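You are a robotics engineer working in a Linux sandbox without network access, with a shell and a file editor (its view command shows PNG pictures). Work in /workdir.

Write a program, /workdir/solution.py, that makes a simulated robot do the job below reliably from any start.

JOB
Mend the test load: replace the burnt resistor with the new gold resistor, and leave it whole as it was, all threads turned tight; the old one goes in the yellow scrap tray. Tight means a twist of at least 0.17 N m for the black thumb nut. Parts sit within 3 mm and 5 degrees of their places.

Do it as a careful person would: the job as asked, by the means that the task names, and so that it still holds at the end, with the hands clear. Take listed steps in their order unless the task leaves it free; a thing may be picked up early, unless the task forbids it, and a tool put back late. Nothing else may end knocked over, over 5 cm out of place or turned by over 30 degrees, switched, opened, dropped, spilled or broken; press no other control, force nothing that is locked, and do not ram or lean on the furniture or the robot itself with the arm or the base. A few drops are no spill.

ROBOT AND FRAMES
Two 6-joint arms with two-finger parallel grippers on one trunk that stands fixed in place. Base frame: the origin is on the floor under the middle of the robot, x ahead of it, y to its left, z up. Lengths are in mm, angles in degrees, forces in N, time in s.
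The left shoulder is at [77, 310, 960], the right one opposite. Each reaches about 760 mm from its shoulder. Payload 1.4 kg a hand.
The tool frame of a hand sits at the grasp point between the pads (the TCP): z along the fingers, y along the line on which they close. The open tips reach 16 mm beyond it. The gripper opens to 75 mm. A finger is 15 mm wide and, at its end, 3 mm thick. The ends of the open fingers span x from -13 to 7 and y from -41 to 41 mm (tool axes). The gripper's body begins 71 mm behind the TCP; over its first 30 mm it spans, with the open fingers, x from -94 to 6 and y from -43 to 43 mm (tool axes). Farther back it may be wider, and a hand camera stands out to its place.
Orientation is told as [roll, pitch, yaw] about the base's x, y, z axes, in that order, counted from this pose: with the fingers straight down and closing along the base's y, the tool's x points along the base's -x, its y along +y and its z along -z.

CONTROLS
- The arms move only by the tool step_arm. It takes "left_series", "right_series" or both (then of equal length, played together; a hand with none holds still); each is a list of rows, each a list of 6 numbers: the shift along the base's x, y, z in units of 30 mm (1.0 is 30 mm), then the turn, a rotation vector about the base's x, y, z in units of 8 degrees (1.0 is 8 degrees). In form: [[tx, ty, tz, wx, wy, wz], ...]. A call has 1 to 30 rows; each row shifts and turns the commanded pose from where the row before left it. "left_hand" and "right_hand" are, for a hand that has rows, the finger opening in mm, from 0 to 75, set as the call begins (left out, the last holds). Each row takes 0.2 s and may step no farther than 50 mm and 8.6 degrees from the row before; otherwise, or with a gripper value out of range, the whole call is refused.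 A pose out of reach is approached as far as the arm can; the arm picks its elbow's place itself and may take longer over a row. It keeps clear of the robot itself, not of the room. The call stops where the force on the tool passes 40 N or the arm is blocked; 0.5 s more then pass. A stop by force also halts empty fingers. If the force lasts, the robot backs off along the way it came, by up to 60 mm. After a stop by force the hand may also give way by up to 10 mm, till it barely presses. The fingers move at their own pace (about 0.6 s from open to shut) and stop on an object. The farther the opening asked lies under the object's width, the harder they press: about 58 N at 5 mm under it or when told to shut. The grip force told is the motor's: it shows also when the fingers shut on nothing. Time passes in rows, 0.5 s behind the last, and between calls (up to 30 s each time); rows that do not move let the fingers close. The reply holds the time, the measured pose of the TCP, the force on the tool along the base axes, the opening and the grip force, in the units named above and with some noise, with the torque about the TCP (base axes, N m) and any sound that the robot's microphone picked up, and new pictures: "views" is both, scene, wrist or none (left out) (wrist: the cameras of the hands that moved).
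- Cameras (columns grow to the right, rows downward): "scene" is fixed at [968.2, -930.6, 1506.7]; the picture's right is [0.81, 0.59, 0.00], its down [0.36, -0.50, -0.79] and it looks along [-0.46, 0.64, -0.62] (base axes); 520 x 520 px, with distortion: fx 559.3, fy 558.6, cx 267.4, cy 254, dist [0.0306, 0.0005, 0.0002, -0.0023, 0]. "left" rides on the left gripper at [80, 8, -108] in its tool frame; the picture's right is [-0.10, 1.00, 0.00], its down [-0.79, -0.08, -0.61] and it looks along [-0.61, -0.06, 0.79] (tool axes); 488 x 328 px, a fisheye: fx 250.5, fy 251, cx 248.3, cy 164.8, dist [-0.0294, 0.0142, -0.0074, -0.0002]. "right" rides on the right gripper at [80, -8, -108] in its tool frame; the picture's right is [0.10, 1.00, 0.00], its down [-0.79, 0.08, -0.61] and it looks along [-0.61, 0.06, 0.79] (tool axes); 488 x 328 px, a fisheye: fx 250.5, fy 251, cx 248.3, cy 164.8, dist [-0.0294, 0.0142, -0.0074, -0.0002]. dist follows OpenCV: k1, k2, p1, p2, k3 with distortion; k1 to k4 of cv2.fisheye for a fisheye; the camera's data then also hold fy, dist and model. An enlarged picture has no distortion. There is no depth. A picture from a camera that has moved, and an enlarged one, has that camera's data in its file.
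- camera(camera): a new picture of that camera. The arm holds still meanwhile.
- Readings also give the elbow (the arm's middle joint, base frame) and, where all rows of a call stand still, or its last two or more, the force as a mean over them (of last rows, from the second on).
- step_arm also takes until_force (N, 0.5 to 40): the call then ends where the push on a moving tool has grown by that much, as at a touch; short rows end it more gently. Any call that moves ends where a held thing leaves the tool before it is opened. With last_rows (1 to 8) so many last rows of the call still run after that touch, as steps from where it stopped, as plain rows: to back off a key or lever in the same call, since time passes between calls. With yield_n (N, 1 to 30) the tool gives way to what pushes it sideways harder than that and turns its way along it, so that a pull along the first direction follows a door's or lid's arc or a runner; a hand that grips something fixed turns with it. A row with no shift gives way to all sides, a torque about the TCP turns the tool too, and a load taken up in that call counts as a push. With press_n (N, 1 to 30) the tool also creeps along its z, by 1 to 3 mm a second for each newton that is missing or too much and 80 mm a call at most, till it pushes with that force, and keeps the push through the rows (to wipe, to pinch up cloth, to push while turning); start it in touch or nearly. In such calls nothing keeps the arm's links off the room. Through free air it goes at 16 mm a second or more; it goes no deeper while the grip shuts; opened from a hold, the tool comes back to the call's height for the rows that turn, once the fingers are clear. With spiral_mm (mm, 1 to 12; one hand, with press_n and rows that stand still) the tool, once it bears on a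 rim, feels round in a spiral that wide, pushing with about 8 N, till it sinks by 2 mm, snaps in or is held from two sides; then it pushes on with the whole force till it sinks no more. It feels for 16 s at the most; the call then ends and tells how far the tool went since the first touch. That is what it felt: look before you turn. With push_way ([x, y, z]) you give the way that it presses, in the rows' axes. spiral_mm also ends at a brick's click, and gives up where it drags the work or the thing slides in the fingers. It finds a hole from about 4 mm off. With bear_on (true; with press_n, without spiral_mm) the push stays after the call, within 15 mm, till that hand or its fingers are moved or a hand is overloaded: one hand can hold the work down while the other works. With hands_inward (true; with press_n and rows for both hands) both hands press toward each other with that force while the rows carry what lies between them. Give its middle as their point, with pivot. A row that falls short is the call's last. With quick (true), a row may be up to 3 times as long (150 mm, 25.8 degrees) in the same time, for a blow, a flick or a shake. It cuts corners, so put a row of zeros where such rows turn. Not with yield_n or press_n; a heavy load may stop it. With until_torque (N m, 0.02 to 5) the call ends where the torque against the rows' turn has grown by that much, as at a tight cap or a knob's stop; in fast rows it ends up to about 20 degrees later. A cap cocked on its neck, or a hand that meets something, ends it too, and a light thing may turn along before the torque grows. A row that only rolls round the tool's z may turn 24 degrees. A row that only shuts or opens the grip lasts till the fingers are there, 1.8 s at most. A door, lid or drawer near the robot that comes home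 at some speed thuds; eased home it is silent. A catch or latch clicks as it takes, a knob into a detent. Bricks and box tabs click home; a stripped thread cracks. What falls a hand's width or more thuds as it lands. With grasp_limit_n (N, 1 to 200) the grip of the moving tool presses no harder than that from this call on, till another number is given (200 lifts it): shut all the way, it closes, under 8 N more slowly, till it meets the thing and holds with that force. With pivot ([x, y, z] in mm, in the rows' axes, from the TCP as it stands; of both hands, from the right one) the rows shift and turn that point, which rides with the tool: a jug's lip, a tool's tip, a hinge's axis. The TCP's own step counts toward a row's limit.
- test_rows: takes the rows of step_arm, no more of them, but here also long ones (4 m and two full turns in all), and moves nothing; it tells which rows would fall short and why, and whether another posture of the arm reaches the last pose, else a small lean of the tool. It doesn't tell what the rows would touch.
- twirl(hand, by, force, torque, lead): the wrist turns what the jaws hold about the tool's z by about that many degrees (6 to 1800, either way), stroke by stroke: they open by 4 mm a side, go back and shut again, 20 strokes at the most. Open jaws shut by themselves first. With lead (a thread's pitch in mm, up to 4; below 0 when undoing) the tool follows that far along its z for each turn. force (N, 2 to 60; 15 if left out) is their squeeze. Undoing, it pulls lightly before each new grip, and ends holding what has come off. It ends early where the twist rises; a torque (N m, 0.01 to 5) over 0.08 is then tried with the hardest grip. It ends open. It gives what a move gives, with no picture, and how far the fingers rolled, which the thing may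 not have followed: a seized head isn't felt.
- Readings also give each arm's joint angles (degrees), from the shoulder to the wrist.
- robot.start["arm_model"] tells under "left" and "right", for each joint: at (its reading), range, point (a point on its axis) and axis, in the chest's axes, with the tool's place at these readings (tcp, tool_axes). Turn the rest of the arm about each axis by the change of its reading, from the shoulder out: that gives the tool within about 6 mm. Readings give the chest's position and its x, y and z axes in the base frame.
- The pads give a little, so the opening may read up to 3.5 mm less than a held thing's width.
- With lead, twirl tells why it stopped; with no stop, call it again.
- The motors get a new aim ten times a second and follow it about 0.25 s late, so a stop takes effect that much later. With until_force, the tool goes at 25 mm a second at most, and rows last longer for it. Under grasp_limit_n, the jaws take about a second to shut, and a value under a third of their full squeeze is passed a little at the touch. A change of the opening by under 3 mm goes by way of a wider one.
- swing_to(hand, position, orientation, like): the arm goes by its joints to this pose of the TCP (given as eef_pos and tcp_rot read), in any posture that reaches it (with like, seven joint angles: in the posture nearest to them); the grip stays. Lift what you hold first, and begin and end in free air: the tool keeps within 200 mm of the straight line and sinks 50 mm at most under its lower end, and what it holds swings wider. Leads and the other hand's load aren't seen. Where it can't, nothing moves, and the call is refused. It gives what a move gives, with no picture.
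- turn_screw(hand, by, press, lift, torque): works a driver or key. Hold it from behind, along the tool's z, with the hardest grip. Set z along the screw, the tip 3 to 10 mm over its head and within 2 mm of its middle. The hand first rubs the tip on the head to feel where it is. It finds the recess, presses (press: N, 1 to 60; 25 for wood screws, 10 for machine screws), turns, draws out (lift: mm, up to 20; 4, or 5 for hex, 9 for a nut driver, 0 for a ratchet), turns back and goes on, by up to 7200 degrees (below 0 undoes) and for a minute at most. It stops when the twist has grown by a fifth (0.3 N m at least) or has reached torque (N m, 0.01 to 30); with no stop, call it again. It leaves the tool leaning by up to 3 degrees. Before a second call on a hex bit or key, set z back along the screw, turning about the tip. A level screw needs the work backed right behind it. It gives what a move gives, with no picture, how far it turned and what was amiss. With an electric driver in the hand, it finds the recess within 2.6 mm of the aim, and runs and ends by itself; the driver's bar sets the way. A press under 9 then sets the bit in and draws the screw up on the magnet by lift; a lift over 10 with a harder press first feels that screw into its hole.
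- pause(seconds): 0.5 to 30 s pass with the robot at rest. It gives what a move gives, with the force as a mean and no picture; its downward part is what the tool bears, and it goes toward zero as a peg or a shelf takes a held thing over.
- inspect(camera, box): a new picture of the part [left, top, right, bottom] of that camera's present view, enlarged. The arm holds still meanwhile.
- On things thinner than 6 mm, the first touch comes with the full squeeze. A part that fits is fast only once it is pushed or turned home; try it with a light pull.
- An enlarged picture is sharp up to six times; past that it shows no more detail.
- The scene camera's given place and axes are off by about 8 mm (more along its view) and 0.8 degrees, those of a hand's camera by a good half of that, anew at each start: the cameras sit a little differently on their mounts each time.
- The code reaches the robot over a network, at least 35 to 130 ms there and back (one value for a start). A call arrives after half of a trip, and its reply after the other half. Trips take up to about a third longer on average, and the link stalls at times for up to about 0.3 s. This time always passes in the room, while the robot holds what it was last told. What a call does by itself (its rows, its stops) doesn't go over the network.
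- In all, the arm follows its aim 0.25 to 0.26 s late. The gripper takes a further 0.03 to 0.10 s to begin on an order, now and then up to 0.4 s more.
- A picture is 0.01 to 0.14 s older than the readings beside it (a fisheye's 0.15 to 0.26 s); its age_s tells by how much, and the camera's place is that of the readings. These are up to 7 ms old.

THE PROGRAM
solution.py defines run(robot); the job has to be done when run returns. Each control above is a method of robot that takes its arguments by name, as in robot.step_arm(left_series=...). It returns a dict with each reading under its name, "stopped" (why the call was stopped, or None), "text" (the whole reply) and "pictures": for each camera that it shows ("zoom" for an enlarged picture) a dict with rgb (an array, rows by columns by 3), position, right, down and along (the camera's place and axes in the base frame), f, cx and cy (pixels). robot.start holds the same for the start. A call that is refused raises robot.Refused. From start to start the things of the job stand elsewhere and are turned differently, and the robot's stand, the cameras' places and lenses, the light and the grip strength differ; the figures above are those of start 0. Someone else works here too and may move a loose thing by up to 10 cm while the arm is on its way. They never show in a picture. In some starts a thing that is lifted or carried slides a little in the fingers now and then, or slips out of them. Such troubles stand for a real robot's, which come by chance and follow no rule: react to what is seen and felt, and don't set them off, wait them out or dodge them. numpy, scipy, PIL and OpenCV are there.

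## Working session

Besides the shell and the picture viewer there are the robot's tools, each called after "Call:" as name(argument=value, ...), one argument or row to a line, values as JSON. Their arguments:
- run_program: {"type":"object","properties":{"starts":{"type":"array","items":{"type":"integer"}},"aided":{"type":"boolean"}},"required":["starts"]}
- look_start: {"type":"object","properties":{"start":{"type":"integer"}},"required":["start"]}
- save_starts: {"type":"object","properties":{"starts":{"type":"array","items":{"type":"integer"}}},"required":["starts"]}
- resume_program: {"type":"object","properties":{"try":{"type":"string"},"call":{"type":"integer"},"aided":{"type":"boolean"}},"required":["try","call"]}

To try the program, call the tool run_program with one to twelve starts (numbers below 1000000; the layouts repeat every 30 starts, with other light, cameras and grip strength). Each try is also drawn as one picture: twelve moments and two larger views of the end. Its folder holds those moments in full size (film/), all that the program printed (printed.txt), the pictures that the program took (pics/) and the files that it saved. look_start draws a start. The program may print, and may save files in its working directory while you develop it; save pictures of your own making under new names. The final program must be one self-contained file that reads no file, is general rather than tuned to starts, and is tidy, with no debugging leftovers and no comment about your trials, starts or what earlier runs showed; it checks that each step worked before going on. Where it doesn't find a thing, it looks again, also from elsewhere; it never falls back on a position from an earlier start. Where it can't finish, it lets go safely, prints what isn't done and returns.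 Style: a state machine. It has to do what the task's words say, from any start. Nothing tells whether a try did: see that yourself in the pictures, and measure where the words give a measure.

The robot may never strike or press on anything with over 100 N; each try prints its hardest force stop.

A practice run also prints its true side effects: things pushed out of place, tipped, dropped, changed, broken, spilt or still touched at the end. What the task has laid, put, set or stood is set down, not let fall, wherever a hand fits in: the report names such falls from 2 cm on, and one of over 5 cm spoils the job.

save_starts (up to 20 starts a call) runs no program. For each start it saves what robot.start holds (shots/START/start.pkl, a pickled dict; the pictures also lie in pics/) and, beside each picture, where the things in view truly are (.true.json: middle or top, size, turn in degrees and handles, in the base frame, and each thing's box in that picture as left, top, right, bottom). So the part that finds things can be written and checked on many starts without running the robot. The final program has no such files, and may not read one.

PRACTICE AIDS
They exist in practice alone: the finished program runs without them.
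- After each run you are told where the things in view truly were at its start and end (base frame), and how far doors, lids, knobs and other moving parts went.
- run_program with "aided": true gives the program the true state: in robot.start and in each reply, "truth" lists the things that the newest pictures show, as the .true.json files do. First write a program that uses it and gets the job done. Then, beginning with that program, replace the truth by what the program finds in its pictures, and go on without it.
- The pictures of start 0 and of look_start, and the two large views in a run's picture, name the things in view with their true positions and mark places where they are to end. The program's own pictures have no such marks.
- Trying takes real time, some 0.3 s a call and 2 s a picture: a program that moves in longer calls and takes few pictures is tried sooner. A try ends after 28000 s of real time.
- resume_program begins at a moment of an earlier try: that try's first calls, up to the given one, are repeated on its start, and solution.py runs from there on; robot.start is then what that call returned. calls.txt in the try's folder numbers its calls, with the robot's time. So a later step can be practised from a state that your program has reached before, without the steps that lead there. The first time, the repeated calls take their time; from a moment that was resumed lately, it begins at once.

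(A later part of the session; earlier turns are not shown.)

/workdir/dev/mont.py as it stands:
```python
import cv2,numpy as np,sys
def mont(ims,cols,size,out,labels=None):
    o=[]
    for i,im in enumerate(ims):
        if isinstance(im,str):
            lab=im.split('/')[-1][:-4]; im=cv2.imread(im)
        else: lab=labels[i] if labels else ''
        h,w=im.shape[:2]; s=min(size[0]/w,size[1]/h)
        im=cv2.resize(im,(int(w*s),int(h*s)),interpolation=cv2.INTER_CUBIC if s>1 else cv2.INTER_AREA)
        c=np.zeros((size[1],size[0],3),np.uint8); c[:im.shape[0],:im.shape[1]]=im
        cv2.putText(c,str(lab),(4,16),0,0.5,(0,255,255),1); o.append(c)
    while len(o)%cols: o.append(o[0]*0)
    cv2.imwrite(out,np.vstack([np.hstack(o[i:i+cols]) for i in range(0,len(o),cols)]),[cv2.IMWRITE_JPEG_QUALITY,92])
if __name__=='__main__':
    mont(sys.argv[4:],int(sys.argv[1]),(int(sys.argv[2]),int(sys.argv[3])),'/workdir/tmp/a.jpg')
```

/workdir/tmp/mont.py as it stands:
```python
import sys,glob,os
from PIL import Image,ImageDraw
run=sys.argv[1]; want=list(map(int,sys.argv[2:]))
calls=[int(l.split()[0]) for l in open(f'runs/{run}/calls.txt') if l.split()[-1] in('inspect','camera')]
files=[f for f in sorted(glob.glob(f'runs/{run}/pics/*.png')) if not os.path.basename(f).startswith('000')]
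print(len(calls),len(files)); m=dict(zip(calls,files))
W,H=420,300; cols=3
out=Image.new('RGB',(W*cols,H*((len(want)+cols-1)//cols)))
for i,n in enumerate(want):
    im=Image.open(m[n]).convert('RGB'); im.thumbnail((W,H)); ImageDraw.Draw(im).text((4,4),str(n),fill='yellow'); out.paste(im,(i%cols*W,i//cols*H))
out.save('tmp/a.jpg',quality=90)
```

```bash
cd /workdir && cat src/g_bench.py
```

```text
# ------------------------------------------------------------------ the things on the bench

def is_red(r, g, b):
    return (r > 1.7 * g) & (r > 1.7 * b) & (r > 50)


def is_gold(r, g, b):
    return (r > 1.7 * b) & (g > 1.45 * b) & (g > .55 * r) & (r > 50)


def is_teal(r, g, b):
    return (g > 1.3 * r) & (b > 1.3 * r)


def is_dark(r, g, b):
    """Black or sooty brown."""
    return (r < 105) & ((g < 48) | (b < .82 * r) & (b > .42 * r) & (g > .6 * r))


def patches(mask):
    """The rows and columns of each connected patch of a mask, the largest first."""
    count, labels = cv2.connectedComponents(mask.astype(np.uint8))
    return [np.argwhere(labels == 1 + index) for index in np.argsort(-np.bincount(labels.ravel())[1:])[:30]]


def outline_of(points, shape):
    """Middle and size of the least rectangle round level points, and the heading that lays a shape along it."""
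    middle, size, angle = cv2.minAreaRect(points[:, :2].astype(np.float32))
    extent = np.ptp(shape.corners, axis=0)
    return np.array(middle), np.sort(size), wrap(angle + 90 * ((size[0] > size[1]) != (extent[0] > extent[1])), 180)


def misfit(shape, a, b):
    """How far, at most, a shape's corners lie apart in two poses: sideways and in height."""
    shifts = apply(a, shape.corners) - apply(b, shape.corners)
    return np.hypot(*shifts[:, :2].T).max(), np.abs(shifts[:, 2]).max()


def faces(view, place):
    """Whether the top of a thing in this pose faces the camera."""
    return unit(view.eye - place[:3, 3]) @ place[:3, 2] > .3


def print_on(view, place):
    """The print on a resistor's top: by what share each spot is lighter than those before and behind it."""
    grid = np.stack(np.meshgrid(np.arange(-22, 22.1, .5), np.arange(-5, 5.1, .5), [20.5]), -1)[:, :, 0]
    shade = cv2.GaussianBlur(np.abs(view.colours(apply(place, grid))[..., :2].sum(2)) + 1, (0, 0), 1.6)
    return shade / cv2.GaussianBlur(shade, (61, 1), 10) - 1 + 1e-6


def relief_on(view, place):
    """How much the shade varies from the hole to the rim of a nut's top. That is plain; the underside has a boss."""
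    rings = np.array([np.c_[circle(0, 0, radius, 48), np.full(48, 15)] for radius in np.arange(5.2, 10.3, .25)])
    shade = cv2.GaussianBlur(view.colours(apply(place, rings))[..., :3].sum(2) + 15, (0, 0), 1)
    return np.median(np.ptp(shade, axis=0) / shade.mean(0))


# yaw and roll: how the fingers lie to the part; tips: their height over its underside;
# shift: how far from its middle they take it; skew: by how much it turns as they shut on it
Grip = namedtuple("Grip", "yaw width opening tips cost shift skew roll", defaults=[0, 0, 0, 0])
# hold: the part's pose in the tool frame; place: in the work frame; retreat: the shift that takes the fingers off it
Way = namedtuple("Way", "cost grip hold place retreat", defaults=[None, None])
Goal = namedtuple("Goal", "cost pose")


class Part:
    """A loose thing.

    supports: what a fit of it must have where it is expected, and where it is sought.
    aside: about where it is to be set down for a while. entry: how far it rises from its seat before it is free.
    """

    def __init__(self, name, shape, colour, supports, grips=(), aside=None, entry=0.0, seat=None):
        self.name, self.shape, self.colour, self.grips = name, shape, colour, grips
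        self.support, self.sure = supports
        self.aside, self.entry, self.seat, self.seated = aside, entry, seat, seat is not None
        self.size = np.sort(np.ptp(shape.corners, axis=0)[:2])
        self.small = self.size[1] < 100
        self.middle = shape.solids[-1].corners.mean(0)
        self.outline = BLOCK if shape is RESISTOR else shape
        self.place, self.hold, self.lost = seat, None, seat is None
        self.looks, self.tried_holds, self.tried_places = [], [], []
        self.rise = 0.0    # of a nut: how far up its thread the strokes have taken it

    @property
    def slack(self):
        """A hold that has been taken is never quite the one planned, and so has some slack."""
        return 0 if self.hold is None else 4

    def turned(self, place, roll, yaw=0.0):
        """A pose after a roll about the part's x axis and a turn about its own upright."""
        return place @ about(self.middle, [roll, 0, 0]) @ flat(0, 0, 0, yaw)

    def alike(self, place):
        """The poses in which the part has the same outline as in this one."""
        rolls = (0, 180) if self.shape is NUT else (0, 90, -90, 180) if self.small else (0,)
        return [self.turned(place, roll, yaw) for roll, yaw in product(rolls, (0, 180))]

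    def neighbours(self, place):
        """Other poses that a part may have if its colour suggests this one."""
        if self.shape is NUT:
            return [pose(apply(place, self.middle), rot([0, 0, yaw]) @ rot([roll, 0, 0])) @ pose(-self.middle)
                    for roll, yaw in product((35, 90), range(0, 360, 45))]
        if self.small:
            return [self.turned(place, roll) for roll in range(0, 91, 18)]
        rolled = [self.levelled(place), *(place @ about(self.middle, [0, roll, 0]) for roll in (0, -18, 18))]
        return [each @ pose([0, shift, 0]) for each, shift in product(rolled, (0, -13, 13, -26, 26))]

    def tipping(self, place):
        """The rotation vector that lays the part, from this pose, on its nearest face."""
        axes = np.vstack([place[:3, :3].T, -place[:3, :3].T]) if self.small else [place[:3, 2]]
        if self.shape is NUT:
            axes = [axes[2], axes[5], unit(UP - place[2, 2] * place[:3, 2] + 1e-9 * place[:3, 0])]
        up = max(axes, key=lambda axis: axis[2])
        return np.cross(up, UP) * np.degrees(1 / np.sinc(np.arccos(min(up[2], 1)) / np.pi))

    def levelled(self, place):
        return about(apply(place, self.middle), self.tipping(place)) @ place

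    def bottom(self, place):
        return apply(place, self.shape.corners)[:, 2].min()

    def grip_frame(self, place, grip):
        """The frame of a grip: the fingers close along its y axis, and its z is upright or along an edge that nearly is."""
        frame = place @ pose(self.middle, rot([grip.roll, 0, 0])) @ flat(0, 0, 0, grip.yaw) @ pose([grip.shift, 0, 0])
        swivel = np.degrees(np.arctan2(frame[2, 0], frame[2, 2]))
        swivel -= wrap(swivel, 90) * (abs(wrap(swivel, 90)) < 20)
        return frame @ pose(rotation=rot([0, swivel, 0]) @ rot([0, 0, grip.skew]))

    def samples(self, low, high):
        """Points, relative to the part's middle, whose gaps to it lie in a range; of a large part, level with its plate."""
        shape = self.shape if self.small or self.shape is SINK else Shape(self.shape.solids[:1])
        border = high * np.array([1, 1, self.small])
        points = np.random.default_rng(0).uniform(shape.corners.min(0) - border, shape.corners.max(0) + border, (4000, 3))
        gaps = shape.gaps(points)
        return points[(gaps > low) & (gaps < high)][:150] - self.middle

    def likely_poses(self, votes, corner, step):
        """The few poses that have the most votes of a grid within the part and the fewest round it, with their scores."""
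        random, count = np.random.default_rng(0), 400
        body, shell = self.samples(-20, 0), self.samples(1.5, 5 if self.small else 12)

        def gathered(points, middles, turns):
            cells = (middles[:, None] + points @ turns.as_matrix().transpose(0, 2, 1) - corner) / step
            return map_coordinates(votes, cells.transpose(2, 0, 1), order=1, mode="nearest").mean(1)

        def score(*poses):
            return gathered(body, *poses) - gathered(shell, *poses) / 2

        chances = np.exp(10 * uniform_filter(votes, 4)).ravel()
        cells = np.unravel_index(random.choice(votes.size, count, p=chances / chances.sum()), votes.shape)
        middles, slant = corner + step * np.transpose(cells), 180 if self.small else 15
        turns = Rotation.from_euler("xyz", random.normal(0, [slant, slant, 180], (count, 3)), degrees=True)
        scores = score(middles, turns)
        for spread in np.geomspace(1, .04, 70):
            trial = (middles + random.normal(0, spread * self.size[0] / 4, (count, 3)),
                     Rotation.from_rotvec(random.normal(0, spread * 20 / self.size[1], (count, 3))) * turns)
            gains = score(*trial) - scores
            better = gains > 0
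            middles[better], turns[better], scores = trial[0][better], trial[1][better], scores + better * gains
        found = []
        for index in np.argsort(-scores)[:count // 2]:
            place = pose(middles[index], turns[index].as_matrix()) @ pose(-self.middle)
            inside = apply(place, body + self.middle)
            if all(self.shape.gaps(apply(inverse(other), inside)).max() > self.size[1] / 12 + 2 for _, other in found):
                found.append((scores[index], place))
            if len(found) == 4:
                break
        return found


MAP_STEP = 2.0
MAP = np.stack(np.meshgrid(np.arange(-200, 201, MAP_STEP), np.arange(-360, 601, MAP_STEP), indexing="ij"), -1)
OFF_BOARD = (np.abs(MAP - [-10, 0]) - [85, 235]).max(2)
LOOKOUTS = ((-30, 150), (-30, -100), (-90, 20), (0, 300), (70, 60), (50, -200), (-90, 250), (-90, -200), (0, 440))
VIEWPOINTS = ((-50, 12), (0, 30), (50, 12))    # the hand's turn and lean when it examines a spot
RIGHT_BOUND = -215    # the hand looks from no farther right, as a tall card stands beside the board
CLUE_LEVEL, TABLE_GREY = 28.0, 72
LEANS = (22, 15, 29, 8, 36, 40, 43, 46, 0, -12, -24, -34)
TIPS = [(roll, 0) for roll in (0, -16, 16, -28, 28, -36, 36)] + [(0, -28), (0, 28)]


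class Bench:
    """Knows where the things are, looks for them and plans the hand's way among them."""

    def __init__(self, arm):
        self.arm, self.case, self.balance = arm, case_shape(()), np.ones(3)
        self.sound, self.label = [flat(0, y, SOCKET_FLOOR) for y in SOCKET_YS], 0.0
        round_about = [Grip(90, 24, 44, 3.5), Grip(90, 24, 33, 6, 20), Grip(0, 15, 28, 6, 20, roll=90)]
        round_about += [Grip(0, 15, 36, 6, 50, 0, skew, 90) for skew in (-25, 25)]
        by_handle = [Grip(yaw, 56, 72, 7.5) for yaw in (0, 180)] + [Grip(yaw, 13, 32, 7.5, 20) for yaw in (-90, 90)]
        by_fins = [Grip(yaw, 36, 54, 3.5) for yaw in (-90, 90)]
        by_fins += [Grip(yaw, 36, 48, 8, 20, shift) for yaw, shift in product((-90, 90), (0, -30, 30))]
        by_sides = [Grip(0, 18, 32, 10.5)]
        by_sides += [Grip(0, 18, 28, *cramped, shift) for cramped, shift in product(((9, 15), (13, 30)), (0, -16, 16))]
        by_sides += [Grip(0, 18, 42, 10.5, 2 * abs(skew), 0, skew) for skew in (-30, -20, 20, 30)]
        by_body = [grip._replace(yaw=yaw, roll=roll) for grip, yaw, roll in product(by_sides, (0, 180), (0, 90))]
        by_body += [Grip(yaw, 56, *size) for yaw, size in product((-90, 90), ((72, 4), (72, 9), (65, 8, 15), (65, 12, 35)))]
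        self.nuts = [Part(f"{name} thumb nut", NUT, is_dark, (.4, .5), round_about, (0, 100), STUD_TOP - NUT_SEAT,
                          flat(0, side * STUD_Y, NUT_SEAT)) for name, side in (("left", 1), ("right", -1))]
        self.cover = Part("cover", COVER, is_red, (.6, .75), by_handle, (0, 415), STUD_TOP - COVER_SEAT, flat(0, 0, COVER_SEAT))
        self.sink = Part("heat sink", SINK, is_dark, (.25, .4), by_fins, (0, 280), STUD_TOP - SINK_SEAT, flat(0, 0, SINK_SEAT))
        self.burnt = Part("burnt resistor", BURNT, is_dark, (.3, .4), by_body, (-20, 190), SOCKET_RIM - SOCKET_FLOOR)
        self.spare = Part("new resistor", RESISTOR, is_gold, (.4, .45), by_body, (-20, 190), SOCKET_RIM - SOCKET_FLOOR)
        self.tray = Part("scrap tray", TRAY_OUTLINE, is_gold, (.5, .55))
        self.parts = [*self.nuts, self.cover, self.sink, self.burnt, self.spare, self.tray]

    def where(self, part):
        return part.place if part.hold is None else self.arm.tool @ part.hold

    def others(self, part=None):
        """The shapes and poses of the case and of all known things but this one."""
        return [(self.case, np.eye(4))] + [(TRAY if other is self.tray else other.shape, self.where(other))
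                                           for other in self.parts if other is not part and other.place is not None]

    def gaps(self, points, part):
        """How far points are from the table, the robot's stand and all things but one part."""
        things = [(STAND, flat(*self.arm.foot[:2], 0, heading(self.arm.calibration.origin))),
                  (BOARD, np.eye(4)), (BRACKETS, np.eye(4)), *self.others(part)]
        return np.min([points[:, 2], *(shape.gaps(apply(inverse(place), points)) for shape, place in things)], 0)

    # ---- seeing

    def fit_case(self, search):
        """A view of the cover, or of the case while that is open, its fit, and its pose in the work frame."""
        if self.cover.seated:
            shape, place, others = COVER, self.cover.seat, self.others(self.cover)
        elif self.cover.hold is None and (self.cover.lost or is_in_case(self.cover.place[:3, 3], 45)):
            raise Setback("the cover may hide the case")
        else:
            shape, place, others = self.case, np.eye(4), self.others()[1:]
        for reach in (search, search + 12):
            view = self.arm.look_at(apply(place, shape.corners), reach + 4)
            fit = view.fit(shape, place, [6, 6, 6, 2, 2, 2], others, reach, reach / 4, 1.5 + reach / 8)
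            if fit.support > .6 and fit.count > 70:
                return view, fit, place
        raise Setback("the case does not show where it should be")

    def sight_case(self, search=4.0):
        """Corrects the calibration by a look at the case. Returns the view."""
        view, fit, place = self.fit_case(search)
        self.arm.calibration.learn(view, fit, place)
        return view

    def height_over_case(self):
        """The height of the fingers in the case's own frame, even if that is off the board."""
        view, fit, place = self.fit_case(6)
        return apply(place @ inverse(fit.pose) @ view.tool, GRIP_POINT)[2]

    def sight_stud(self, nut):
        """Sets a nut's seat by its stud, which has play in the cover's hole."""
        view = self.sight_case(8)
        fit = view.fit(STUD, nut.seat, [2, 2, .05, .05, .05, .05], [(nut.shape, self.where(nut))], 2.5)
        if fit.support > .4:
            nut.seat = flat(*fit.pose[:2, 3], NUT_SEAT)

    def agreed(self, part, shape, views, guess, search, prior):
        """The pose on which a shape's fits to some pictures agree, and each of those pictures with its own fit.

        One picture tells little of depth and slant. prior: how far guess may be off, in its three shifts and three turns.
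        """
        centred, (depth, slant) = guess @ pose(part.middle), (8, 7) if shape in (NUT, BURNT, BLOCK) else (3, 3)
        fits = [view.fit(shape, guess, [search, search, 8, 12, 12, 12], self.others(part), search,
                         0 if shape is NUT else search, 2.5) for view in views]
        changes = np.array([difference(centred, fit.pose @ pose(part.middle)) for fit in fits])
< truncated lines 266-413 >
...pot + reach, 100], [step] * 3), indexing="ij"), -1)
        guesses = [place for score, place in part.likely_poses(self.votes(part, views, grid), corner, step) if score > .45]
        if not guesses:
            return False
        guesses.append(part.levelled(guesses[0]))
        if part.seat is not None and length((guesses[0] - part.seat)[:3, 3]) < 30:
            guesses.append(part.seat)
        results, centre = [], guesses[0]
        for _ in range(3):
            results += [self.agreed(part, part.outline, views, guess, 4 if part.small else 8, [10, 10, 10, 20, 20, 20])
                        for guess in guesses]
            fit, looks = max(results, key=lambda result: result[0].support * self.convinces(part, result[0]) + result[0].support)
            if fit.support > part.sure + .15:
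                break
            guesses, centre = part.neighbours(centre), fit.pose
        if fit.support < part.sure or not self.convinces(part, fit):
            return False
        self.take(part, views[-1], fit.pose, looks)
        middle = apply(part.place, part.middle)
        over = part.bottom(part.place) - BOARD_TOP * (BOARD.gaps(np.array([[*middle[:2], 4]]))[0] < 0)
        if part.small and length(part.tipping(part.place)) < .1 and abs(over) < 6.5 and not is_in_case(middle):
            part.place = raised(part.place, -over)
        return True

    def find(self, part, first=LOOKOUTS[0]):
        """Looks for a part afresh: where it last was or else at a first spot, and then all over the bench."""
        first, tried = np.array(first if part.place is None else part.place[:2, 3]), []
        part.lost, part.seated = True, False
        for lookout in [first, *sorted(LOOKOUTS, key=lambda spot: length(spot - first))]:
            self.look_down_on(lookout)
            spots = sorted(self.clues(part, self.overview()), key=lambda spot: length(spot - first))[:3]
            for spot in spots + [first] * (lookout is first and part.place is not None):
                if all(length(spot - other) > 25 for other in tried):
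                    tried.append(spot)
                    if view := self.examine(part, spot):
                        return self.judge_seat(part, view)
        raise Setback(f"the {part.name} is not to be found")

    def locate(self, part):
        """Makes sure where a part lies, and whether it is in its seat."""
        if not part.lost:
            self.look_down_on(part.place[:2, 3], part.place[2, 3] + 90)
            with suppress(Setback):
                if is_in_case(part.place[:3, 3]):
                    view = self.sight_case(8)
                    if part is self.burnt and part.seated and self.is_sooty(view, part.seat):
                        return
            with suppress(Setback):
                return self.judge_seat(part, self.see(part, 8))
        self.find(part)

    def is_sooty(self, view, place):
        """Whether the top of a resistor at this place is much darker than those of the sound ones."""
        top = np.stack(np.meshgrid(np.linspace(-24, 24, 13), np.linspace(-6, 6, 5), [20]), -1)[:, :, 0]
        shades = [np.median(view.colours(apply(flat(0, y, SOCKET_FLOOR), top))[..., 1]) for y in SOCKET_YS]
        return np.median(view.colours(apply(place, top))[..., 1]) < .45 * max(shades)

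    def judge_seat(self, part, view):
        """Notes whether a part just seen is in its seat; for a nut, whether it is on its stud and how high.

        A nut that is known to be on its thread is not given up for a small doubt.
        """
        if part.seat is None:
            return
        middle = part.shape.corners.mean(0)
        ray, target = apply(part.place, middle) - view.eye, apply(part.seat, middle)
        if part.shape is NUT:
            offset = view.eye + ray * ((target - view.eye)[:2] @ ray[:2]) / (ray[:2] @ ray[:2]) - target
            leeway = 2 if part.seated else 1
            part.seated = length(offset[:2]) < 3.5 * leeway and -3.5 * leeway < offset[2] < THREAD_LENGTH + 4.5 * leeway
            place = raised(part.seat, offset[2])
        else:
            depth = np.clip(length(target - view.eye) - length(ray), -8, 2.5)
            sideways, upward = min(misfit(part.shape, pose(depth * unit(ray)) @ part.place, part.seat @ flat(0, 0, 0, turn))
                                   for turn in (0, 180))
            part.seated, place = max(sideways / 2.5, upward / 2) < (1 if part.small else 2), part.seat
        if part.seated:
            part.place = place

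    def read_sockets(self):
        """Tells the burnt resistor from the sound ones by the ends that show beside the heat sink."""
        view = self.sight_case(8)
        end = np.stack(np.meshgrid(np.linspace(-26, -21, 4), np.linspace(-5, 5, 5), [SINK_SEAT]), -1)[:, :, 0]
        golds = [np.mean(view.colours(end + [0, y, 0]) @ GOLD) for y in SOCKET_YS]
        sound = [y for y, gold in zip(SOCKET_YS, golds) if gold > .5 * max(golds)]
        if len(sound) != len(SOCKET_YS) - 1:
            raise Setback("the burnt resistor is not to be told from the others")
        self.case, self.sound = case_shape(sound), [flat(0, y, SOCKET_FLOOR) for y in sound]
        self.burnt.seat = self.burnt.place = self.spare.seat = flat(0, SOCKET_YS[np.argmin(golds)], SOCKET_FLOOR)
        self.burnt.seated, self.burnt.lost = True, False

    def read_label(self):
        """Notes how the labels of the sound resistors read."""
        view = self.sight_case(8)
        self.label = unit(sum(print_on(view, place) for place in self.sound))

    # ---- planning

    def free_ground(self, view, part):
        """For the board's top and for the table, where a part may reach: bare ground, and a little over the board's edge."""
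        back = inverse(part.place)
        own = part.shape.hides(apply(back, view.eye), apply(back, map_at(4.0).reshape(-1, 3)), 10).reshape(OFF_BOARD.shape)
        own &= part.hold is None
        colours, seen = self.ground(view, BOARD_TOP)
        teal = cv2.morphologyEx(is_teal(*colours).astype(np.uint8), cv2.MORPH_CLOSE, np.ones((5, 5))) > 0
        board = seen & np.where(OFF_BOARD < -6, teal | own, OFF_BOARD < 14)
        colours, seen = self.ground(view, 0.0)
        shades = np.log(np.stack([cv2.GaussianBlur(colour, (0, 0), 1) for colour in np.maximum(colours, 0)]) + 20)
        plain = (np.max([np.hypot(*np.gradient(shade)) for shade in shades], 0) < .07) & (np.ptp(shades, axis=0) < .25)
        table = seen & (plain | own) & (OFF_BOARD > 0) & (np.abs(MAP[..., 0] + 10) < 105) & (MAP[..., 1] > 0)
        return {BOARD_TOP: cv2.erode(board.astype(np.uint8), np.ones((5, 5))) > 0,
                0.0: cv2.erode(table.astype(np.uint8), np.ones((13, 13))) > 0}

    def attitudes(self, part, yaw):
        """The ways, each with its cost, in which a part may be set down with this heading.

        A small part is to come nearer to the way it goes in. It may be let go on an edge, so that it tips over onto
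        a face. If that is a side, its top best faces away from the case, where the hand can roll it on.
        """
        if not part.small:
            return [Goal(0, flat(0, 0, 0, yaw))]
        goals = []
        for face, (roll, pitch) in product((0, 90, -90, 180), TIPS):
            tip = abs(roll + pitch)
            if tip <= (32 if part.shape is not NUT else 16 if abs(face) == 90 else 36):
                place = part.turned(pose(rotation=rot([0, 0, yaw]) @ rot([0, pitch, 0])), face + roll)
                turned = abs(wrap(yaw - 180 * (face == 90))) * (part is self.spare or abs(face) == 90)
                goals.append(Goal(abs(face) + tip ** 2 / 50 + (turned / 10 + 20 * (turned > 60)) / (3 if tip else 1),
                                  pose(-np.r_[apply(place, part.middle)[:2], part.bottom(place)]) @ place))
        return goals

    def parking(self, part):
        """Free places where a part can be set down."""
        self.look_down_on((-45, min(part.aside[1] - 75, 240)), 190, square=True)
        free, goals = self.free_ground(self.overview(), part), []
        open_ground = (np.abs(MAP) > BRACKETS.corners.max(0)[:2]).any(2).astype(np.uint8)
        for other in self.parts:
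            if other is not part and other.place is not None and not other.seated:
                cv2.fillConvexPoly(open_ground, footprint(apply(other.place, other.shape.corners)[:, :2] - MAP[0, 0]), 0)
        to_be_turned = part is self.spare or tilt(part.place) > 45
        room = cv2.distanceTransform(open_ground, cv2.DIST_L2, 5) * MAP_STEP - 22 * to_be_turned
        for yaw, (level, bare) in product(range(0, 360, 20 if part.small else 90), free.items()):
            outline = footprint(apply(flat(0, 0, 0, yaw), part.shape.corners)[:, :2] + 55 * MAP_STEP)
            gaps = cv2.erode(room * bare, cv2.fillConvexPoly(np.zeros((111, 111), np.uint8), outline, 1), borderValue=0)
            fits = (gaps > 8) & ((OFF_BOARD < -18) | (level == 0))
            spots, attitudes = MAP[fits], self.attitudes(part, yaw)
            costs = np.hypot(*(spots - part.aside).T) / 10 + np.maximum(25 - gaps[fits], 0) / 2
            for _ in range(5):
                if len(spots):
                    spot = spots[np.argmin(costs)]
                    goals += [Goal(costs.min() + cost, pose([*spot, level]) @ place) for cost, place in attitudes]
                    apart = np.hypot(*(spots - spot).T) > 32
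                    spots, costs = spots[apart], costs[apart]
        return goals

    def tray_places(self):
        """Where the burnt resistor can be laid in the tray: flat, or tipped so that the arm reaches farther."""
        tray, goals = self.tray.place, []
        axis = rot([0, 0, self.arm.bearing(tray[:3, 3]) - heading(tray)])[:, 1]
        for x, y, yaw, tip in product((0, -18, 18), (0, -18, 18), range(0, 360, 15), (0, 10, 20)):
            place = pose([x, y, 0], rot(-tip * axis)) @ flat(0, 0, 0, yaw)
            corners = apply(place, BURNT.corners)
            if (np.abs(corners[:, :2]) < [50, 35]).all():
                goals.append(Goal(np.hypot(x, y) / 5 + tip, tray @ raised(place, TRAY_FLOOR - corners[:, 2].min())))
        return goals

    def is_in_tray(self, place):
        return (np.abs(apply(inverse(self.tray.place) @ place, self.burnt.middle) - [0, 0, 14]) < [50, 35, 14]).all()

    def clearance(self, tool, width, part=None, carried=None, lift=0.0):
        """The least gap between the hand, with what it carries, and all things but one part; the fingers count as lifted."""
        points = np.vstack([apply(raised(tool, lift), finger_probes(round(width))), apply(tool, WRIST.probes())])
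        if carried is not None:
            points = np.vstack([points, apply(tool @ carried.hold, carried.shape.probes())])
        return self.gaps(points[points[:, 2] < max(100, points[:, 2].min() + 1)], part).min()

    def strain(self, tool, slack=0.0):
        """How awkward a pose is for the hand, or several are; infinite if the wrist is not to bend so far."""
        yaw, lean, roll = hand_angles(tool)
        turn = np.abs(wrap(yaw - self.arm.bearing(tool[..., :3, 3])))
        possible = (lean > min(LEANS) - 2 - slack) & (lean < max(LEANS) + 2 + slack) & (np.abs(roll) < 30) & (turn < 135)
        return np.where(possible, (turn / 40) ** 2 + np.abs(lean - LEANS[0]) / 4 + 15 * (lean < 0) + np.abs(roll) / 3, np.inf)

    def allows(self, tool, grip, part, gap=2.5):
        """Whether the hand can come down to a pose with its fingers open, and keep a gap from other things."""
        slack = part.slack
        return (self.strain(tool, slack) < np.inf
                and all(self.arm.margin(raised(tool, height)) > -slack - height / 15 for height in (0, 45))
                and self.clearance(tool, grip.opening, part, lift=gap + .5 + slack) > gap)

    def ways_to_hold(self, part, leans=LEANS):
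        """The holds that the hand can take on a part where it lies."""
        ways, places = [], [part.place]
        if part.shape is NUT:
            level = np.degrees(np.arctan2(-part.place[2, 0], part.place[2, 1]))
            places = [part.turned(part.place, 0, level + spin) for spin in range(0, 360, 30)]
        for place, grip in product(places, part.grips):
            frame = part.grip_frame(place, grip)
            heights = apply(inverse(frame) @ place, part.shape.corners)[:, 2]
            tips = max(grip.tips - part.middle[2], heights.min() + 3.5)
            for tool in (frame @ hand_above(tips, 0, lean) for lean in leans):
                if self.allows(tool, grip, part, .5):
                    hold = inverse(tool) @ place
                    cramp = sum(cost for gap, cost in ((2.5, 50), (7, 6)) if not self.allows(tool, grip, part, gap))
                    failures = sum(length(difference(tool, tried)) < 9 for tried in part.tried_holds)
                    ways.append(Way(grip.cost + self.strain(tool) + cramp + 15 * failures, grip, hold, place,
                                    (heights.max() - tips + 6) * frame[:3, 2]))
        return ways

    def choose(self, part, ways, goals):
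        """The easiest way to hold and the goal pose that go together; None for both if there are none.

        A goal that has been tried to no avail is not soon taken again.
        """
        if ways and goals:
            extra, poses = map(np.array, zip(*goals))
            extra = extra + [30 * any(length(difference(place, tried)) < 50 for tried in part.tried_places) for place in poses]
            costs = np.array([way.cost + extra + self.strain(poses @ inverse(way.hold), part.slack) for way in ways])
            for way, goal in zip(*np.unravel_index(np.argsort(costs, None)[:6000], costs.shape)):
                if self.allows(poses[goal] @ inverse(ways[way].hold), ways[way].grip, part):
                    return ways[way], poses[goal]
        return None, None

    def travel(self, target, opening=None):
        """Moves to a pose, as low over the things in between as is safe."""
        arm = self.arm
        carried = next((part for part in self.parts if part.hold is not None), None)
        heights = [apply(tool, GRIP_POINT)[2] for tool in (arm.tool, target)]
        for level in np.arange(min(heights), 130, 12).tolist() + [130]:
            corners = [arm.above(tool, level - height) for tool, height in zip((arm.tool, target), heights)]
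            if all(self.clearance(tool, max(arm.width, opening or 0), carried, carried) > 12
                   for tool in arm.path(*corners, 15, 15)):
                break
        arm.go(*corners, target, opening=opening)


def is_in_case(point, border=0.0):
    return (np.abs(point[:2]) - border < [50, 92]).all()


def map_at(level):
    return np.dstack([MAP, np.full(MAP.shape[:2], level)])


def footprint(points):
    """The outline of points, in cells of the map."""
    return cv2.convexHull(np.round(points[:, ::-1] / MAP_STEP).astype(np.int32))


@cache
def finger_probes(width):
    return Shape(finger_solids(width)).probes(4)
```

```bash
cd /workdir && for s in 134 139 140 143; do echo == $s $(grep "camera$" runs/025_start$s/calls.txt | awk '{printf "%s ",$1}'); done; awk '$1>=385 && $1<=520 && $NF!="step_arm"{printf "%s ",$1}' runs/025_start138/calls.txt; echo; python3 tmp/mont.py 025_start138 359 416 448 456 461 469 474 494 509
```

```text
== 134 3 15 23 34 106 175 216 426
== 139 3 15 23 34 105 190 231 312 392 400 452
== 140 2 14 22 36 113 211 251 336 393
== 143 3 15 23 34 113 214 256 339 447 553
393 395 398 408 416 418 419 421 422 424 425 427 430 438 439 441 443 444 448 450 452 454 456 461 463 465 467 469 474 476 478 480 482 484 486 488 490 492 494 496 498 500 502 505 507 509 511 514 
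231 231
```

View /workdir/tmp/a.jpg

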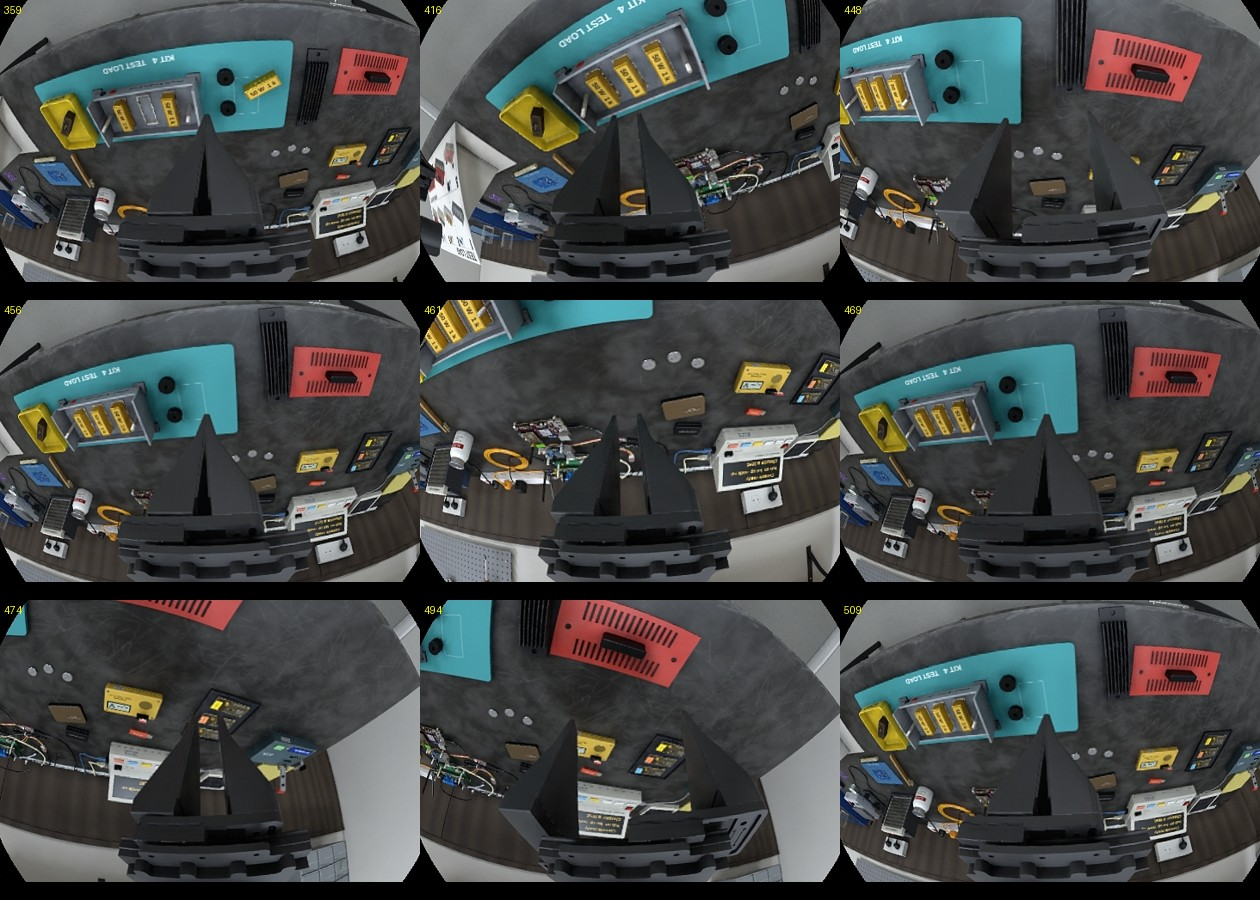

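```bash
cd /workdir && python3 tmp/mont.py 025_start138 444 450 452 454 463 465 467 476 478 480 482 484 && cp tmp/a.jpg tmp/b.jpg && python3 tmp/mont.py 025_start138 486 488 490 492 496 498 500 502 505 507 511 514; sed -n 262,416p src/g_bench.py
```

```text
231 231
231 231
        centred, (depth, slant) = guess @ pose(part.middle), (8, 7) if shape in (NUT, BURNT, BLOCK) else (3, 3)
        fits = [view.fit(shape, guess, [search, search, 8, 12, 12, 12], self.others(part), search,
                         0 if shape is NUT else search, 2.5) for view in views]
        changes = np.array([difference(centred, fit.pose @ pose(part.middle)) for fit in fits])
        rays = [unit(centred[:3, 3] - view.eye) for view in views]
        trust = np.array([inverse(np.kron(np.diag([3, slant ** 2]), np.eye(3))
                                  + np.kron(np.diag([depth ** 2, 4 - slant ** 2]), np.outer(ray, ray))) for ray in rays])
        weights = supports = np.array([fit.support for fit in fits])
        for _ in range(6):
            step = np.linalg.solve(np.einsum("n,nij->ij", weights, trust) + np.diag(1 / np.square(prior)),
                                   np.einsum("n,nij,nj->i", weights, trust, changes))
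            weights = supports / (1 + (np.einsum("ni,nij,nj->n", changes - step, trust, changes - step) / 25) ** 2)
        fit = Fit(moved(centred, step) @ pose(-part.middle), np.sort(weights)[-2:].mean(), sum(fit.count for fit in fits), None)
        return fit, [(view, each.pose) for view, each, weight in zip(views, fits, weights) if weight > .6 * part.support]

    def right_way_round(self, part, place, earlier):
        """Of the poses with one outline, the one that the part's looks speak for; else the nearest to an earlier one."""

        def merit(choice):
            turn = inverse(place) @ choice
            shown = [(view, own @ turn) for view, own in part.looks]
            if part is self.spare:
                return np.mean([self.likeness(*look) for look in shown if faces(*look)] or [.4])
            if part.shape is NUT:
                return sum(side * np.tanh(2 - 10 * relief_on(view, own)) for view, top in shown
                           for side, own in ((1, top), (-1, part.turned(top, 180))) if faces(view, own))
            return 0.0

        part.looks = [(view, min(part.alike(own), key=lambda each: length(difference(each, place)))) for view, own in part.looks]
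        return max(part.alike(place),
                   key=lambda choice: merit(choice) + choice[2, 2] / 10 - length(difference(earlier, choice)[3:]) / 5000)

    def likeness(self, view, place):
        """How much the top of this pose looks like a label, and like the known one."""
        prints = [print_on(view, place @ pose([x, y, 0])) for x, y in product((0, -1.5, 1.5), (0, -1, 1))]
        contrast = np.median(np.abs(prints[0]))
        return contrast + (contrast > .075) * (1 + max((unit(each) * self.label).sum() for each in prints) / 2)

    def see(self, part, search=5.0):
        """Measures a part's pose near the one that it is thought to have, unless it is out of sight. Returns the view."""
        guess = self.where(part)
        level = part.hold is None and length(part.tipping(guess)) < .1
        in_seat = part.seat is not None and length((guess - part.seat)[:3, 3]) < part.entry + 2
        for reach, slant in ((search, .7 if level else 3), (search + 10, 12)):
            view = self.arm.look_at(apply(guess, part.shape.corners), reach + 6)
            if len(view.visible_edges(part.outline, guess, self.others(part))) < 25:
                return view
            if part.small and part.hold is None and not in_seat:
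                fit, looks = self.agreed(part, part.outline, [view], guess, reach, [reach + 4, reach + 4, 1, 2, 2, 20])
            else:
                fit, looks = view.fit(part.shape, guess, [reach, reach, 2 + slant / 2, slant, slant, max(reach, slant)],
                                      self.others(part), reach, 0 if part.shape is NUT else reach), []
            if self.convinces(part, fit):
                self.take(part, view, fit.pose, looks)
                return view
        raise Setback(f"the {part.name} does not show where it should be")

    def convinces(self, part, fit):
        """Whether a fit is good, and not one of another thing that looks alike."""
        middle = apply(fit.pose, part.middle)
        return fit.support > part.support and fit.count > 20 and all(
            shape.gaps(apply(inverse(place), [middle]))[0] > 0
            for shape, place in self.look_alikes(part) if shape is not TRAY_OUTLINE)

    def take(self, part, view, place, looks):
        """Notes a part's fitted pose. One that lies nearly level is taken to lie level."""
        if looks:
            part.looks = [(seen, own) for seen, own in part.looks[-8:]
                          if np.hypot(*(apply(own, part.middle) - apply(place, part.middle))[:2]) < 8] + looks
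            place = self.right_way_round(part, place, place if part.place is None else part.place)
            if part.outline is not part.shape:
                place = self.agreed(part, part.shape, [seen for seen, _ in looks], place, 3, [6, 6, 4, 6, 6, 10])[0].pose
        if part.hold is not None:
            part.hold, part.looks = inverse(view.tool) @ place, []
        elif length(part.tipping(place)) < (9 if part.small else 2):
            place = part.levelled(place)
        part.place, part.lost = place, False

    def look_down_on(self, point, height=160.0, square=False):
        """Brings the camera over a point: facing away from the arm's foot, or square to the work frame."""
        point = np.r_[point[0], max(point[1], RIGHT_BOUND), height]
        yaw = 0.0 if square else self.arm.bearing(point)
        spot = point - 55 * rot([0, 0, yaw])[:, 0]
        empty = all(part.hold is None for part in self.parts)
        self.travel(self.arm.over(spot, yaw - self.arm.bearing(spot)), 0 if empty and square else None)

    def colours(self, view, grid):
        """Red, green and blue at a grid of points, balanced."""
        return np.moveaxis(view.colours(grid)[..., :3] * self.balance, -1, 0)

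    def ground(self, view, level):
        """The bench as seen from straight above: its colours at a level, and where that level shows."""
        grid = map_at(level)
        return self.colours(view, grid), view.sees(grid.reshape(-1, 3)).reshape(grid.shape[:2])

    def overview(self):
        """The camera's whole picture. The grey of the table in it sets the balance of the colours."""
        view = self.arm.look()
        colours, seen = self.ground(view, 0.0)
        table = seen & (OFF_BOARD > 10) & (np.abs(MAP[..., 0]) < 135)
        if table.sum() > 500:
            self.balance = self.balance * TABLE_GREY / np.maximum(np.median(colours[:, table], 1), 1)
        return view

    def look_alikes(self, part):
        """The shapes and poses of known things whose colour a part may be taken for."""
        things = [(other.shape, self.where(other)) for other in self.parts
                  if other is not part and not other.lost and other.colour is part.colour
                  and not (other is self.sink and self.cover.seated)]
        if part.colour is is_gold:
            things += [(RESISTOR, place) for place in self.sound]
        return things + [(COVER_HANDLE, self.cover.place)] * (part.colour is is_dark)

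    def shows(self, part, view, grid):
        """Where on a grid of points a picture has the part's colour, and where nothing else accounts for that."""
        coloured = part.colour(*self.colours(view, grid))
        unexplained = coloured.copy()
        unexplained[coloured] = view.sees(view.on_plane(view.project(grid[coloured]), 0.0), self.look_alikes(part))
        return coloured, unexplained

    def clues(self, part, view):
        """The spots where a picture shows enough of the part's colour."""
        mask = (self.shows(part, view, map_at(CLUE_LEVEL))[1] & (np.abs(MAP[..., 0]) < 150)).astype(np.uint8)
        if part.shape is not NUT:
            mask = cv2.morphologyEx(mask, cv2.MORPH_CLOSE, None)
        return [MAP[tuple(patch.T)].mean(0) for patch in patches(cv2.morphologyEx(mask, cv2.MORPH_OPEN, None))
                if len(patch) * MAP_STEP ** 2 > .2 * part.size.prod()]

    def votes(self, part, views, grid):
        """For each point of a grid, from -1 to 1, how far the pictures speak for the part being there."""
        points, others = grid.reshape(-1, 3), self.others(part)
        votes = np.zeros(len(points))
        for view in views:
            coloured, unexplained = self.shows(part, view, grid)
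            votes += (unexplained + (coloured - 1.0)).ravel() * view.sees(points, others) / len(views)
        return np.where(self.gaps(points, part) < -1, -1, votes).reshape(grid.shape[:3])

    def examine(self, part, spot):
        """Looks at a spot from three sides, and notes the part's pose if it is there. Returns a view then."""
        arm, centre, reach, views = self.arm, np.r_[spot, CLUE_LEVEL], part.size[1] / 2 + 35, []
        for turn, lean in VIEWPOINTS:
            self.travel(arm.facing(np.maximum(centre, [-np.inf, RIGHT_BOUND, 0]), turn, lean), 75)
            if is_in_case(centre, 50):
                with suppress(Setback):
                    self.sight_case(8)
            views.append(arm.look_at(centre[None], reach))
        return views[-1] if self.make_out(part, views, spot, reach) else None

    def make_out(self, part, views, spot, reach):
        """Seeks a part's pose in some pictures: roughly by its colour, and then by its edges."""
        corner, step = np.r_[spot - reach, -6], 3 if part.small else 4
        grid = np.stack(np.meshgrid(*map(np.arange, corner, np.r_[spot + reach, 100], [step] * 3), indexing="ij"), -1)
        guesses = [place for score, place in part.likely_poses(self.votes(part, views, grid), corner, step) if score > .45]
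        if not guesses:
            return False
```

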